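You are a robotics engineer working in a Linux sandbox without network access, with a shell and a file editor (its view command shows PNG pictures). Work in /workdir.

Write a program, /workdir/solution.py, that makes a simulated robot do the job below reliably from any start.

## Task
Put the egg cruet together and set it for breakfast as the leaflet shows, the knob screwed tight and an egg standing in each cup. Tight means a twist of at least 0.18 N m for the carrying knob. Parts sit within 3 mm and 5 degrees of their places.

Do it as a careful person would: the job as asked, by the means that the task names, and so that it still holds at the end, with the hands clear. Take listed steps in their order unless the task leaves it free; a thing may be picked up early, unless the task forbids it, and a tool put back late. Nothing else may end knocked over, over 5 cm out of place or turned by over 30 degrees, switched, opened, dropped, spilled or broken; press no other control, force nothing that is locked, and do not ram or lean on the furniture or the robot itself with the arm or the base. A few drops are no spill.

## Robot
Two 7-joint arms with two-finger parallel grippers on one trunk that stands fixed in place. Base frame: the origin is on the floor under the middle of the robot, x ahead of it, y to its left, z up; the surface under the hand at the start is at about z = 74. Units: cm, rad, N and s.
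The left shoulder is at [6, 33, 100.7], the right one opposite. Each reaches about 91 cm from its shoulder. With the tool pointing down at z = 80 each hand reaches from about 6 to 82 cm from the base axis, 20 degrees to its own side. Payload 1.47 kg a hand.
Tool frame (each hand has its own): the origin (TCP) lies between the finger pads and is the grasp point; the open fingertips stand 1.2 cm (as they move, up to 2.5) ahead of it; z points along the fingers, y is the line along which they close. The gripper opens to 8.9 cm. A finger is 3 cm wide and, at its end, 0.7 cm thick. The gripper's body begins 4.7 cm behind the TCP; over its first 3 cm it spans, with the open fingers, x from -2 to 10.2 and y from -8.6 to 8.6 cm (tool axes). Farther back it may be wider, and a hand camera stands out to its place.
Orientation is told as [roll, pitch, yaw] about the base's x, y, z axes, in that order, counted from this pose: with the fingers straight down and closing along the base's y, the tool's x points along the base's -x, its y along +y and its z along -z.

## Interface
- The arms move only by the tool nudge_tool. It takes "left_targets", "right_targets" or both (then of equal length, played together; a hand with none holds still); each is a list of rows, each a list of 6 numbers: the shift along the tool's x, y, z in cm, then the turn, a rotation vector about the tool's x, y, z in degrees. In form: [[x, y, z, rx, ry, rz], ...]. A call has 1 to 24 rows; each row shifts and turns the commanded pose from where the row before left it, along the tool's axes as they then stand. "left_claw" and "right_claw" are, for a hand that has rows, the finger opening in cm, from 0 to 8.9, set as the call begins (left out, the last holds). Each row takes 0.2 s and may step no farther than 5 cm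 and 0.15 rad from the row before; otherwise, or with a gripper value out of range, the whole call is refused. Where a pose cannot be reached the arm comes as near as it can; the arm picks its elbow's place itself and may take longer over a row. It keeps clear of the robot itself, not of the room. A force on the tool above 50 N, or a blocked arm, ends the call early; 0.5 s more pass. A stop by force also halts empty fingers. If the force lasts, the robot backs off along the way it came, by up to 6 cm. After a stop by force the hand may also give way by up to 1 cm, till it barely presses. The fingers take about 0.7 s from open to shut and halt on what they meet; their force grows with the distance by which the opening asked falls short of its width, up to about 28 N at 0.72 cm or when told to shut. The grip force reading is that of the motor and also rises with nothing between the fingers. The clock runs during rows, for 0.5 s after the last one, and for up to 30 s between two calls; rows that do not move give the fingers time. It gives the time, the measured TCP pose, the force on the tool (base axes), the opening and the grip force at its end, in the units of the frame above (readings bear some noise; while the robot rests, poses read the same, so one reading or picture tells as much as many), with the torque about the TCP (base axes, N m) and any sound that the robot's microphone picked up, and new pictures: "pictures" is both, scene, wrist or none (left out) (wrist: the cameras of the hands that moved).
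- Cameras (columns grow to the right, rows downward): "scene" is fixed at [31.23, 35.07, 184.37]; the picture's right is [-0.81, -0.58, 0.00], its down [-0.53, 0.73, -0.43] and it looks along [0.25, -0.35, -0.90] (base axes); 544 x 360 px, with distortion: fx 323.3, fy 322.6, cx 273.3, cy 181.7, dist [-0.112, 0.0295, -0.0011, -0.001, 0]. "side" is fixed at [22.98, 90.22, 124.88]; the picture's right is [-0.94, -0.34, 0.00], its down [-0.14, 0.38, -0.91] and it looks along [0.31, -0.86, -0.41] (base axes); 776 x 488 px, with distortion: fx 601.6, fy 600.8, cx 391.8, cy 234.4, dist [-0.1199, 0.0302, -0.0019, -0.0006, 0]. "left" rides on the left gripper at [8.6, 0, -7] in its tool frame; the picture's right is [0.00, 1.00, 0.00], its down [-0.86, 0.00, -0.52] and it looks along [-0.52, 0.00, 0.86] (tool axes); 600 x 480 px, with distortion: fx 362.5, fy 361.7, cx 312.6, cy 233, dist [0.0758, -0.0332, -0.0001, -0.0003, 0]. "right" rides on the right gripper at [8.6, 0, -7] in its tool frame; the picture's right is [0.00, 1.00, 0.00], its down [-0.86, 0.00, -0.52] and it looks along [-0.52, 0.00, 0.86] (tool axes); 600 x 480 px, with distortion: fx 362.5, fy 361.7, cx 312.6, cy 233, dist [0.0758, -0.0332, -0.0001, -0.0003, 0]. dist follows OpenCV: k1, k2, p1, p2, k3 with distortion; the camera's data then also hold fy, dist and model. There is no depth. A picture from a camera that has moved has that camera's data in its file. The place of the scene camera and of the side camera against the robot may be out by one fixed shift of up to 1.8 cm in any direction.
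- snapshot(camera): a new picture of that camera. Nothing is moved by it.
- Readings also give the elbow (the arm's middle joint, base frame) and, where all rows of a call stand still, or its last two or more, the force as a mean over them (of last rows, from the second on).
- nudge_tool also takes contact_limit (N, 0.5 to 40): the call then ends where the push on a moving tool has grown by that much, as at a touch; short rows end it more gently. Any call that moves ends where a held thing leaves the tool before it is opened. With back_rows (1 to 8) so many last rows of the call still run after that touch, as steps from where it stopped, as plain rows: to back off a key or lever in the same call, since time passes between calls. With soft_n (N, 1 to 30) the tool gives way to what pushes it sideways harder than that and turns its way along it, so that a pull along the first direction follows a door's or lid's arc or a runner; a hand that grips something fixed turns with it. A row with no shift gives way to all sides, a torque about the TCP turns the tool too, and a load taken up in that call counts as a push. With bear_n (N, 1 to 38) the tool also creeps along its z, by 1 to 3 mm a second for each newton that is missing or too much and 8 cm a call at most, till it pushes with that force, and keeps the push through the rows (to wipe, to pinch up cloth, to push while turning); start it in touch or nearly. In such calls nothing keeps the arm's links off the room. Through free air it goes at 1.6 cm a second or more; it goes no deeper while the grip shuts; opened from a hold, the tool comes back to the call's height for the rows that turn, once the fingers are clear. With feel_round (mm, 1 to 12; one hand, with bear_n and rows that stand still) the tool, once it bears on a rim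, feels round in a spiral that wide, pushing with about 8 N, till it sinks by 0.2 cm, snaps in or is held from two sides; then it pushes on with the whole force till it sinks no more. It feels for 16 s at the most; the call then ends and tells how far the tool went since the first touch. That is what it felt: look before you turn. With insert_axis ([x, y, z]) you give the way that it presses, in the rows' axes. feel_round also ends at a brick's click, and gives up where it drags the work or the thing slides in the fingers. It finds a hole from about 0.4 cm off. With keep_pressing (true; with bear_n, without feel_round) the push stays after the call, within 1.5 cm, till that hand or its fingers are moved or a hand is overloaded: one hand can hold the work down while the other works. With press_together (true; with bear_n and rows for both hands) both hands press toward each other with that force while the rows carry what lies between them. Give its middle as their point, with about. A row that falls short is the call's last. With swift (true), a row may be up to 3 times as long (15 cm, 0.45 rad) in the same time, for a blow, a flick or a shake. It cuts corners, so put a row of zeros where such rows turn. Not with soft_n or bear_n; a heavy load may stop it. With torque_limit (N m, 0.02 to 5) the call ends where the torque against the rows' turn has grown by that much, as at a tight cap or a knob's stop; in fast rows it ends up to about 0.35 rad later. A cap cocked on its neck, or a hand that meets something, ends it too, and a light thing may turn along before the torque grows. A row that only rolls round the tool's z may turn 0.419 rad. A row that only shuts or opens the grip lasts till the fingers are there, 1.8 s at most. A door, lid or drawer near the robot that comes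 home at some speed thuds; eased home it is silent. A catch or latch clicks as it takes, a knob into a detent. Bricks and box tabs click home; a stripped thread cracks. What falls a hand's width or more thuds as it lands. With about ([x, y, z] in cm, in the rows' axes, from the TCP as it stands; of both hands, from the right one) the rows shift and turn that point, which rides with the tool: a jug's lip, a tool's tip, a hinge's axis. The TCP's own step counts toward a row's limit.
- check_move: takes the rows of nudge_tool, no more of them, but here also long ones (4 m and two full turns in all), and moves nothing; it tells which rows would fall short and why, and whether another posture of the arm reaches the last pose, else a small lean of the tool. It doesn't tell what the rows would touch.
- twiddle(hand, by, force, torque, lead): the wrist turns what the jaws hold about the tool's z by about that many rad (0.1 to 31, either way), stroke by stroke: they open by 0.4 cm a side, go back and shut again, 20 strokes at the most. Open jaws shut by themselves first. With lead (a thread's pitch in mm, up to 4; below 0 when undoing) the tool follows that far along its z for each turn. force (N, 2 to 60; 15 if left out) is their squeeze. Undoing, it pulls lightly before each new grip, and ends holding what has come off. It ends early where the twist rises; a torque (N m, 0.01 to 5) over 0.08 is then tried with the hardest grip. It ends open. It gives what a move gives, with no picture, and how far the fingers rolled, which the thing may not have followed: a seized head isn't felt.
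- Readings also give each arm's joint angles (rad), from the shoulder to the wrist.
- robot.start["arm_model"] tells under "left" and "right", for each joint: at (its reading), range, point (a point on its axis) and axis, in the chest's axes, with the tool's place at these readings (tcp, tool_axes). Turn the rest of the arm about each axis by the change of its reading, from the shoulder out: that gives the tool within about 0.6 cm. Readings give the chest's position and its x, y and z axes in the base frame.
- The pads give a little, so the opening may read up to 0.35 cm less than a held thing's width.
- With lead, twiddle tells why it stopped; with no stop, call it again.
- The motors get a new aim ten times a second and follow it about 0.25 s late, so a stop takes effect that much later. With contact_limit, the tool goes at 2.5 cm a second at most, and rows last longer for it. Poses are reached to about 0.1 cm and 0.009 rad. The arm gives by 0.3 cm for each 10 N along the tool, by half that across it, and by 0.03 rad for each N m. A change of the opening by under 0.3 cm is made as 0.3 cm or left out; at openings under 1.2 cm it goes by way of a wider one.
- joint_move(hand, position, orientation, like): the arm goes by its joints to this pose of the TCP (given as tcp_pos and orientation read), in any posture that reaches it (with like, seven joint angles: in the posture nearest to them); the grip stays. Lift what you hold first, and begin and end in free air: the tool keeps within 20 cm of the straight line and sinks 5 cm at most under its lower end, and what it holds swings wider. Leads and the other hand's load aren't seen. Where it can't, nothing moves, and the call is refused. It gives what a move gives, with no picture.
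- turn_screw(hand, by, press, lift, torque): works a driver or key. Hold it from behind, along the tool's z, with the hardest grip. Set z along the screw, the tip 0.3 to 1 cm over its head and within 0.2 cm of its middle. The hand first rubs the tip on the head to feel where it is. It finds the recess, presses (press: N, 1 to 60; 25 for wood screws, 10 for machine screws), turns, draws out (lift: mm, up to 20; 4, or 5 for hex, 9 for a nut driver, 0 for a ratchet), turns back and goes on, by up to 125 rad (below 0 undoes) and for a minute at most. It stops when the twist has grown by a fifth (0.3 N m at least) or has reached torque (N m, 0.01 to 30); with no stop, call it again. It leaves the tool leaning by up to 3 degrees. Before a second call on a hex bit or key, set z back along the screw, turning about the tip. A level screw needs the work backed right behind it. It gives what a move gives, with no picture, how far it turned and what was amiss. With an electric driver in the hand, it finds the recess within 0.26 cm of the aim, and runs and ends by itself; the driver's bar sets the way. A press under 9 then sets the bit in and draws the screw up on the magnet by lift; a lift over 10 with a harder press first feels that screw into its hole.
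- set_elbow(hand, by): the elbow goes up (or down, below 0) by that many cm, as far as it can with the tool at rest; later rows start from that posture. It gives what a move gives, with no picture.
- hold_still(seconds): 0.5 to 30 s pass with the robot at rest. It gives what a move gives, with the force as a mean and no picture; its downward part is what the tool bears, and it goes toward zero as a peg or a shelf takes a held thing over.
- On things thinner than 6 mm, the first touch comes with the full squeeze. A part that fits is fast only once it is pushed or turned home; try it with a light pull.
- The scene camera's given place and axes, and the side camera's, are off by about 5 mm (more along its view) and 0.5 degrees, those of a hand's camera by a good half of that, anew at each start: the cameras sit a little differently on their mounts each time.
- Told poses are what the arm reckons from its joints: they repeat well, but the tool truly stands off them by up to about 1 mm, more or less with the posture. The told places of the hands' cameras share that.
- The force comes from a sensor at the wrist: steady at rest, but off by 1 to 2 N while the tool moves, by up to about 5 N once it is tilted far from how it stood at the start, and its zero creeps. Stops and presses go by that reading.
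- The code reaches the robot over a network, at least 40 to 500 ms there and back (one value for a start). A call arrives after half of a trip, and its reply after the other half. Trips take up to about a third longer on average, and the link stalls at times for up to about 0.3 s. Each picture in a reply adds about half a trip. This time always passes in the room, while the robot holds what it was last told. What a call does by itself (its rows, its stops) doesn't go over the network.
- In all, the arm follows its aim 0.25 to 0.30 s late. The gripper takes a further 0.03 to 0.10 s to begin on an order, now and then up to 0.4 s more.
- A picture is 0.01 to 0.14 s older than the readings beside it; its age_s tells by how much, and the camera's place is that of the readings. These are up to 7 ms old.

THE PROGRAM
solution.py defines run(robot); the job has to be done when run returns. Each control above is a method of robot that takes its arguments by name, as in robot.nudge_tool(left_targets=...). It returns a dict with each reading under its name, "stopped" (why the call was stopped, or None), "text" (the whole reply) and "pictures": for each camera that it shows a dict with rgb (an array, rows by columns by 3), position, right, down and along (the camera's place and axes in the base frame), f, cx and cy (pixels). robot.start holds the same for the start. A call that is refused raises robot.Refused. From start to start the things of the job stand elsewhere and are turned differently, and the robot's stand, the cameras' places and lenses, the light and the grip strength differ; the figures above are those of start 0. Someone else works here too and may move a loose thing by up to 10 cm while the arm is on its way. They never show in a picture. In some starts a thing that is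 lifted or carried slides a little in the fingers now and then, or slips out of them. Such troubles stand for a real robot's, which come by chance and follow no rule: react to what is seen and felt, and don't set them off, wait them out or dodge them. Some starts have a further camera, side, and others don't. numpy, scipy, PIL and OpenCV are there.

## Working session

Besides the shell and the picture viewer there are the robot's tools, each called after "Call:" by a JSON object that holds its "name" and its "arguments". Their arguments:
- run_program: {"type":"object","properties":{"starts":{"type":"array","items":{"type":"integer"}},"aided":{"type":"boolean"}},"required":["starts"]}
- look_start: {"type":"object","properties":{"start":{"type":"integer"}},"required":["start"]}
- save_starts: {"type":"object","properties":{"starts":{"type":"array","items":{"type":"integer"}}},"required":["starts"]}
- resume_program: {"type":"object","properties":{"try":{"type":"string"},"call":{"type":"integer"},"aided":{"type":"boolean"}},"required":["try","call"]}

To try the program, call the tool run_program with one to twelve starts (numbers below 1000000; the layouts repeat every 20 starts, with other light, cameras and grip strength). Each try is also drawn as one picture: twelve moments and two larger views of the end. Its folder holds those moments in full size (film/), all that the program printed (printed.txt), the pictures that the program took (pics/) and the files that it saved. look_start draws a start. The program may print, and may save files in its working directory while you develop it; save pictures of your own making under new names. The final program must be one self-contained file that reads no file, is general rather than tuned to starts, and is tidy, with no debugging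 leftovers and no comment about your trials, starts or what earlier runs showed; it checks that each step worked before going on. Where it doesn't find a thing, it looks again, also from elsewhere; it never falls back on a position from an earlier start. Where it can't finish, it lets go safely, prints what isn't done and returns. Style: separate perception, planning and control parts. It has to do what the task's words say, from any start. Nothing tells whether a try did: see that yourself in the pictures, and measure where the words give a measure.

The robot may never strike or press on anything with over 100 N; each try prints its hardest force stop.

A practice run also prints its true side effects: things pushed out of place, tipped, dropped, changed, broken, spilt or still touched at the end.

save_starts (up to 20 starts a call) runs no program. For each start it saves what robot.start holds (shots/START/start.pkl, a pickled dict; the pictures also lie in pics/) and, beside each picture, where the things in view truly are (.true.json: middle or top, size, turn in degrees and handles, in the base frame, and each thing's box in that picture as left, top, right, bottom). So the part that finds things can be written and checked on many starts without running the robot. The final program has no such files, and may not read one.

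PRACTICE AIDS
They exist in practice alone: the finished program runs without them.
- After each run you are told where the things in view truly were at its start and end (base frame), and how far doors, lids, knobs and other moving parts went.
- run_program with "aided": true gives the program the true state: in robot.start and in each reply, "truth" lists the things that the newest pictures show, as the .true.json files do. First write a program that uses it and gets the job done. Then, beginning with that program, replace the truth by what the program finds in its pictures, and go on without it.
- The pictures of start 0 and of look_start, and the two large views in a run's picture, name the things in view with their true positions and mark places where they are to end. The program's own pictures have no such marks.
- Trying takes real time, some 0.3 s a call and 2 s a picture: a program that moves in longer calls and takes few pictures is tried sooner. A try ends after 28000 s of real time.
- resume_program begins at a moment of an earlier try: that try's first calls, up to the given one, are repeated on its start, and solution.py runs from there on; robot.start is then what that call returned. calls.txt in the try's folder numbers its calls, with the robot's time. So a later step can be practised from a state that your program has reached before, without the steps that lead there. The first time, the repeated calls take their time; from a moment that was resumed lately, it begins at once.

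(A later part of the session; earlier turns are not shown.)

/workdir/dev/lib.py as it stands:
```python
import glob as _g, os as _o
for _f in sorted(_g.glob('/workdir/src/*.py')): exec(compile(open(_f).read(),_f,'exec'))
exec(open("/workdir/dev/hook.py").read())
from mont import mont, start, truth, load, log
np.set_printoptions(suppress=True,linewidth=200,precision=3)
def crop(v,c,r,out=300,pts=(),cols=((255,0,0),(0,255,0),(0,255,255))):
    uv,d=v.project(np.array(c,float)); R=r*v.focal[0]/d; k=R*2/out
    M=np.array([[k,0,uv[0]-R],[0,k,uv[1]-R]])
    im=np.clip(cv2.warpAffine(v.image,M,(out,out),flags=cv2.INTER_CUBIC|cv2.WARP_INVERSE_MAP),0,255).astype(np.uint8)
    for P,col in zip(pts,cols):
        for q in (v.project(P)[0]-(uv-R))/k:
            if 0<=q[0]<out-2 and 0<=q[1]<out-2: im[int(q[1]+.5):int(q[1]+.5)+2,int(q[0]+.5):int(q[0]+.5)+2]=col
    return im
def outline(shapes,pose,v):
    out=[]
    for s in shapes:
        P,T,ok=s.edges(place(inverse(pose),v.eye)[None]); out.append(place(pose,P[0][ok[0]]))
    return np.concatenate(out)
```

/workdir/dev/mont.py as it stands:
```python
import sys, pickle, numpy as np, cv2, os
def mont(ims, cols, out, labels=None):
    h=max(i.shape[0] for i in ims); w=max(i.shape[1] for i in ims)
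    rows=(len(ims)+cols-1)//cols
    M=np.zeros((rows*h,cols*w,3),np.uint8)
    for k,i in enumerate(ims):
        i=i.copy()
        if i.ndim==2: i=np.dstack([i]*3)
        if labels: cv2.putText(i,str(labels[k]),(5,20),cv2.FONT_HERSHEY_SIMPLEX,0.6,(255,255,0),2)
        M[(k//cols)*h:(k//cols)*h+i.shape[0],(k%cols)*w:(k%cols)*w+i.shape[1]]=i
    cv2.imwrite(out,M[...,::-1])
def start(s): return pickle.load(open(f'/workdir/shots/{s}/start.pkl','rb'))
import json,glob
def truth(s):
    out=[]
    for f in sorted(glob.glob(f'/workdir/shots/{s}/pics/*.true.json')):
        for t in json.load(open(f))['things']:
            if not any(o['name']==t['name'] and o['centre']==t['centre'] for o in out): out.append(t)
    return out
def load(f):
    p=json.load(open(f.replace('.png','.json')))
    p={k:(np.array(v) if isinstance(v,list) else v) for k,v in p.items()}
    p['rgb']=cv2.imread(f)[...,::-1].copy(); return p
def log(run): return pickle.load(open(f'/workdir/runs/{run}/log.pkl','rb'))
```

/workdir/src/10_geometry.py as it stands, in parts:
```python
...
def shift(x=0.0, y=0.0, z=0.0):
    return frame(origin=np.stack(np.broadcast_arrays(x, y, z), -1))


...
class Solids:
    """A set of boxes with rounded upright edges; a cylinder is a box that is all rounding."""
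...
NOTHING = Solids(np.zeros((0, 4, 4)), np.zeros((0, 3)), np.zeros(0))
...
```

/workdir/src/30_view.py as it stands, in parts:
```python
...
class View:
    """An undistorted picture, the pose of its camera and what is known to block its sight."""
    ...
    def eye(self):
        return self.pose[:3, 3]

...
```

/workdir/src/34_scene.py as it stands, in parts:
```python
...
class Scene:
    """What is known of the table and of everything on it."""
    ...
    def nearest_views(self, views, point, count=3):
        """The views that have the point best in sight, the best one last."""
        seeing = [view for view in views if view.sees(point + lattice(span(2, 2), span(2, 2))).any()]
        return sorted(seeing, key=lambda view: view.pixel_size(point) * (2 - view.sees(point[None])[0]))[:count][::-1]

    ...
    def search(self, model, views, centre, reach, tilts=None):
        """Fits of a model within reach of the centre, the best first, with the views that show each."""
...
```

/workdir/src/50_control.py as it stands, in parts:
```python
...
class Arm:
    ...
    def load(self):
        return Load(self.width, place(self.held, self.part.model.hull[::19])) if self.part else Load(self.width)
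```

```bash
cd /workdir; cat > dev/surv.py <<'E'
import re,glob,sys,numpy as np
for d in sorted(glob.glob('/workdir/runs/00[78]_start*')):
    L=[l for l in open(d+'/log.txt') if ' found ' in l]
    bad=[]
    for l in L:
        m=re.search(r'ERR \[(.*?)\] truth tilt (\S+)',l)
        t=float(re.search(r' t(\d+) ',l).group(1))
        if not m: bad.append('noerr '+l); continue
        e=np.array(m.group(1).split(),float)
        if np.linalg.norm(e)>0.45 or abs(t-float(m.group(2)))>8: bad.append(l.split('found')[1])
    print(d[-2:],len(L),'cpu',open(d+'/log.txt').readlines()[-1].strip()); 
    for b in bad: print('    ',b.strip()[:140])
E
python dev/surv.py; python - <<'E'
import sys; sys.path.insert(0,'/workdir/dev')
from mont import *
for t in truth(0): print(t)
E
```

```text
20 17 cpu [74 125 15] end
     noerr [74 125 11] found knob [74.12 18.3  76.29] t82 h157 q 0.59 1.00 3.5
     salt pot [ 68.17 -34.29  76.97] t180 h157 q 0.83 1.00 3.8 ERR [ 0.07  0.01 -0.73] truth tilt 0
21 17 cpu [74 112 21] end
     spoon bar [87.61 45.74 75.77] t78 h176 q 0.54 0.96 0.6 ERR [9.81 8.44 0.37] truth tilt 0
     salt pot [ 57.2  -39.21  76.91] t180 h-86 q 0.77 1.00 3.9 ERR [-0.1  -0.01 -0.79] truth tilt 0
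     noerr [74 112 21] found knob [85.1   8.49 77.55] t35 h-112 q 0.44 1.00 2.0
22 17 cpu [73 137 17] end
     noerr [73 137 11] found knob [66.74 18.5  76.32] t87 h-38 q 0.55 1.00 3.9
     spoon bar [84.08 37.97 75.74] t116 h177 q 0.58 1.00 0.6 ERR [11.68  5.67  0.34] truth tilt 0
23 17 cpu [76 126 18] end
     noerr [76 126 13] found knob [57.88 33.88 76.29] t83 h67 q 0.54 1.00 3.9
24 17 cpu [74 145 18] end
     cup [65.13 26.6  77.54] t1 h59 q 0.61 0.76 3.4 ERR [-0.27 -0.    0.44] truth tilt 0
     noerr [74 145 18] found knob [74.2  20.94 76.48] t90 h21 q 0.50 1.00 3.5
25 17 cpu [73 112 22] end
     salt pot [ 50.34 -43.45  76.8 ] t179 h97 q 0.76 1.00 3.6 ERR [ 0.04  0.05 -0.9 ] truth tilt 0
     spoon bar [84.73 44.04 75.51] t117 h-177 q 0.71 1.00 0.5 ERR [12.73  9.64  0.11] truth tilt 0
     noerr [73 112 22] found knob [75.96 16.71 75.37] t86 h90 q 0.49 1.00 3.6
26 17 cpu [75 119 23] end
     noerr [75 119 12] found knob [ 64.77 -29.29  77.69] t179 h-78 q 0.51 1.00 4.0
     salt pot [66.78  3.8  78.1 ] t30 h-169 q 0.39 0.86 4.0 ERR [ 2.08 33.    0.4 ] truth tilt 0
27 17 cpu [75 126 21] end
     pepper pot [ 56.93 -20.95  77.56] t0 h173 q 0.80 0.65 3.9 ERR [-15.87 -11.05  -0.14] truth tilt 0
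     noerr [75 126 21] found knob [71.17 22.49 75.89] t70 h63 q 0.48 1.00 3.6
     salt pot [53.41  3.75 77.64] t3 h-164 q 0.40 1.00 4.0 ERR [-3.39 24.65 -0.06] truth tilt 0
28 17 cpu [73 108 23] end
     pepper pot [ 62.42 -33.15  77.64] t0 h47 q 0.76 0.72 3.8 ERR [  3.02 -14.85  -0.06] truth tilt 0
     noerr [73 108 23] found knob [59.73 20.04 76.21] t83 h-130 q 0.48 1.00 3.7
     salt pot [61.55 -5.91 78.18] t30 h-174 q 0.38 0.94 4.0 ERR [-1.05 27.29  0.48] truth tilt 0
29 17 cpu [72 115 20] end
     noerr [72 115 12] found knob [61.18 36.11 76.23] t83 h-172 q 0.53 1.00 3.5
     pepper pot [ 57.79 -41.24  77.68] t0 h-72 q 0.69 0.62 4.0 ERR [-12.11   0.06  -0.02] truth tilt 0
     salt pot [53.26  1.02 78.52] t0 h-159 q 0.35 0.94 4.0 ERR [-4.64 42.22  0.82] truth tilt 0
30 17 cpu [74 125 19] end
     spoon bar [71.37 48.43 77.09] t96 h-178 q 0.55 1.00 3.6 ERR [-1.03 -0.17  1.89] truth tilt 35
     noerr [74 125 12] found knob [ 63.67 -24.39  77.89] t179 h-28 q 0.51 0.99 3.2
     salt pot [53.36 15.17 77.75] t26 h-121 q 0.39 0.93 4.0 ERR [-10.34  39.47   0.05] truth tilt 0
31 17 cpu [75 118 21] end
     noerr [75 118 11] found knob [59.2  28.1  76.04] t83 h-82 q 0.51 1.00 3.7
     pepper pot [53.47  3.73 77.51] t4 h-170 q 0.40 0.79 4.0 ERR [-22.43  12.03   0.91] truth tilt 57
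32 17 cpu [74 124 20] end
     column [38.31 22.97 76.95] t0 h52 q 0.74 0.94 1.0 ERR [ 0.21 -0.23  0.55] truth tilt 0
     noerr [74 124 20] found knob [52.28 20.36 75.68] t101 h-160 q 0.60 1.00 3.5
33 17 cpu [73 116 16] end
     cup [59.97 14.04 76.9 ] t0 h-64 q 0.58 0.81 3.7 ERR [ 0.07  0.44 -0.2 ] truth tilt 0
     noerr [73 116 12] found knob [68.07 27.05 76.36] t89 h-8 q 0.51 1.00 4.0
34 17 cpu [75 112 19] end
     spoon bar [71.08 31.55 75.4 ] t3 h120 q 0.51 0.99 2.6 ERR [-0.92 -0.35  0.  ] truth tilt 0
     cup [57.35 19.37 77.  ] t0 h-101 q 0.58 0.81 3.7 ERR [ 0.05  0.47 -0.1 ] truth tilt 0
     noerr [75 112 12] found knob [54.79 42.55 76.31] t89 h-8 q 0.53 1.00 4.0
     pepper pot [ 71.14 -38.49  77.64] t0 h-48 q 0.78 0.48 2.9 ERR [17.14  0.21 -0.06] truth tilt 0
     salt pot [53.42  6.07 78.54] t0 h175 q 0.38 0.94 4.0 ERR [-17.68  44.67   0.84] truth tilt 0
35 17 cpu [72 130 19] end
     noerr [72 130 11] found knob [72.8  16.27 75.7 ] t100 h-31 q 0.58 1.00 3.8
     pepper pot [ 54.08 -37.2   77.56] t0 h-135 q 0.85 0.74 4.0 ERR [ -2.82 -18.2   -0.14] truth tilt 0
     salt pot [ 56.92 -19.2   77.54] t0 h-161 q 0.63 0.49 3.9 ERR [ 2.72 18.   -0.16] truth tilt 0
36 17 cpu [75 132 20] end
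     cup [70.14 21.61 77.55] t1 h-169 q 0.61 0.86 3.6 ERR [-0.06 -0.09  0.45] truth tilt 0
     noerr [75 132 20] found knob [76.87 20.46 77.7 ] t0 h160 q 0.48 1.00 3.3
37 17 cpu [74 117 23] end
     pepper pot [ 81.93 -18.52  76.01] t61 h2 q 0.61 0.64 2.4 ERR [ 0.23 -0.12 -0.49] truth tilt 62
     noerr [74 117 23] found knob [69.08 23.18 76.11] t77 h85 q 0.44 1.00 3.6
38 17 cpu [72 107 15] end
     cup [62.22 20.68 77.59] t1 h79 q 0.63 0.77 3.4 ERR [-0.18  0.08  0.49] truth tilt 0
     noerr [72 107 11] found knob [55.08 16.21 76.34] t87 h-36 q 0.61 1.00 3.4
     salt pot [ 72.34 -30.3   77.04] t179 h-13 q 0.68 0.88 3.3 ERR [-0.06  0.1  -0.66] truth tilt 0
39 17 cpu [75 120 20] end
     noerr [75 120 20] found knob [77.23 21.09 76.48] t81 h60 q 0.41 1.00 3.5
{'name': 'wooden column', 'centre': [42.5, 23.5, 76.4], 'size': [2.4, 2.4, 4.9], 'yaw': 20.0, 'tilt': 0, 'foot_top_z': [74.0, 78.9], 'box': [404, 72, 446, 111]}
{'name': 'spoon bar', 'centre': [76.3, 34.1, 75.4], 'size': [14.2, 2.6, 1.0], 'yaw': -91.0, 'tilt': 0, 'foot_top_z': [74.9, 75.9], 'box': [407, 326, 454, 346]}
{'name': 'egg cup', 'centre': [60.5, 43.8, 77.1], 'size': [4.9, 4.9, 4.4], 'yaw': 67.0, 'tilt': 0, 'foot_top_z': [74.9, 79.4], 'box': [550, 232, 613, 282]}
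{'name': 'boiled egg', 'centre': [51.4, -15.0, 76.8], 'size': [4.3, 4.3, 5.7], 'yaw': 69.0, 'tilt': 0, 'foot_top_z': [74.0, 79.7], 'box': [9, 155, 68, 200]}
{'name': 'egg cup', 'centre': [66.2, 29.8, 77.1], 'size': [4.9, 4.9, 4.4], 'yaw': 142.0, 'tilt': 0, 'foot_top_z': [74.9, 79.3], 'box': [426, 270, 471, 317]}
{'name': 'boiled egg', 'centre': [48.1, -34.1, 76.8], 'size': [4.3, 4.3, 5.7], 'yaw': 81.0, 'tilt': 0, 'foot_top_z': [74.0, 79.7]}
{'name': 'egg cup', 'centre': [67.4, 39.3, 77.1], 'size': [4.9, 4.9, 4.4], 'yaw': -91.0, 'tilt': 0, 'foot_top_z': [74.9, 79.3], 'box': [497, 277, 550, 326]}
{'name': 'boiled egg', 'centre': [65.9, -16.0, 77.9], 'size': [4.3, 4.3, 5.7], 'yaw': -90.0, 'tilt': 0, 'foot_top_z': [75.1, 80.7], 'box': [48, 273, 95, 314]}
{'name': 'egg cup', 'centre': [56.7, 19.5, 77.1], 'size': [4.9, 4.9, 4.4], 'yaw': 77.0, 'tilt': 0, 'foot_top_z': [74.9, 79.3], 'box': [349, 204, 394, 254]}
{'name': 'boiled egg', 'centre': [74.2, -44.5, 76.2], 'size': [4.3, 4.3, 5.7], 'yaw': 63.0, 'tilt': 89, 'foot_top_z': [73.1, 79.3]}
{'name': 'egg spoon', 'centre': [74.4, -14.5, 80.7], 'size': [2.1, 0.7, 11.7], 'yaw': -90.0, 'tilt': 0, 'foot_top_z': [74.9, 86.6]}
{'name': 'egg spoon', 'centre': [74.4, -19.0, 80.7], 'size': [2.1, 0.7, 11.7], 'yaw': -90.0, 'tilt': 0, 'foot_top_z': [74.9, 86.6], 'box': [20, 340, 73, 402]}
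{'name': 'egg spoon', 'centre': [74.4, -23.5, 80.7], 'size': [2.1, 0.7, 11.7], 'yaw': -90.0, 'tilt': 0, 'foot_top_z': [74.9, 86.6], 'box': [-4, 340, 38, 397]}
{'name': 'egg spoon', 'centre': [74.4, -28.0, 80.7], 'size': [2.1, 0.7, 11.7], 'yaw': -90.0, 'tilt': 0, 'foot_top_z': [74.9, 86.6], 'box': [-3, 341, 2, 349]}
{'name': 'salt pot', 'centre': [68.1, -34.3, 77.7], 'size': [2.9, 2.9, 5.6], 'yaw': -20.0, 'tilt': 0, 'foot_top_z': [74.9, 80.5]}
{'name': 'pepper pot', 'centre': [62.3, -23.5, 77.7], 'size': [2.9, 2.9, 5.6], 'yaw': 13.0, 'tilt': 0, 'foot_top_z': [74.9, 80.5], 'box': [-2, 245, 24, 284]}
```

```bash
cd /workdir/dev; cat >> lib.py <<'E'
import pickle, glob
def survey(s):
    f=glob.glob(f'/workdir/runs/00[78]_start{s}/survey.pkl')[0]
    d=pickle.load(open(f,'rb')); views=[]
    for o in d['views']:
        v=View(o['pic']); v.pose=o['pose']; v.told=o['told']; v.hand=Solids(*o['hand']); views.append(v)
    sc=Scene.__new__(Scene); sc.base=d['base']; sc.table=sc.base@shift(2,0,-1.7); sc.table[:3,:3]=np.eye(3); sc.trays=[]; sc.egg_tray=None; sc.furniture=NOTHING; sc.parts=[]
    _TRUTH[:]=truth(s%20)
    return views,sc
E
cat > t13.py <<'E'
from lib import *
ims=[];lab=[]
for s in (20,27,28,29,34,35):
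    views,sc=survey(s)
    for n in ('salt pot','pepper pot'):
        t=[t for t in truth(s%20) if t['name']==n][0]
        c=np.array(t['centre'])
        for v in sc.nearest_views(views,c,3):
            ims.append(crop(v,c,4.5,220)); lab.append(f'{s}{n[:3]}')
mont(ims,6,'/workdir/tmp/a.png',lab)
E
python t13.py
```

```text
(no output)
```

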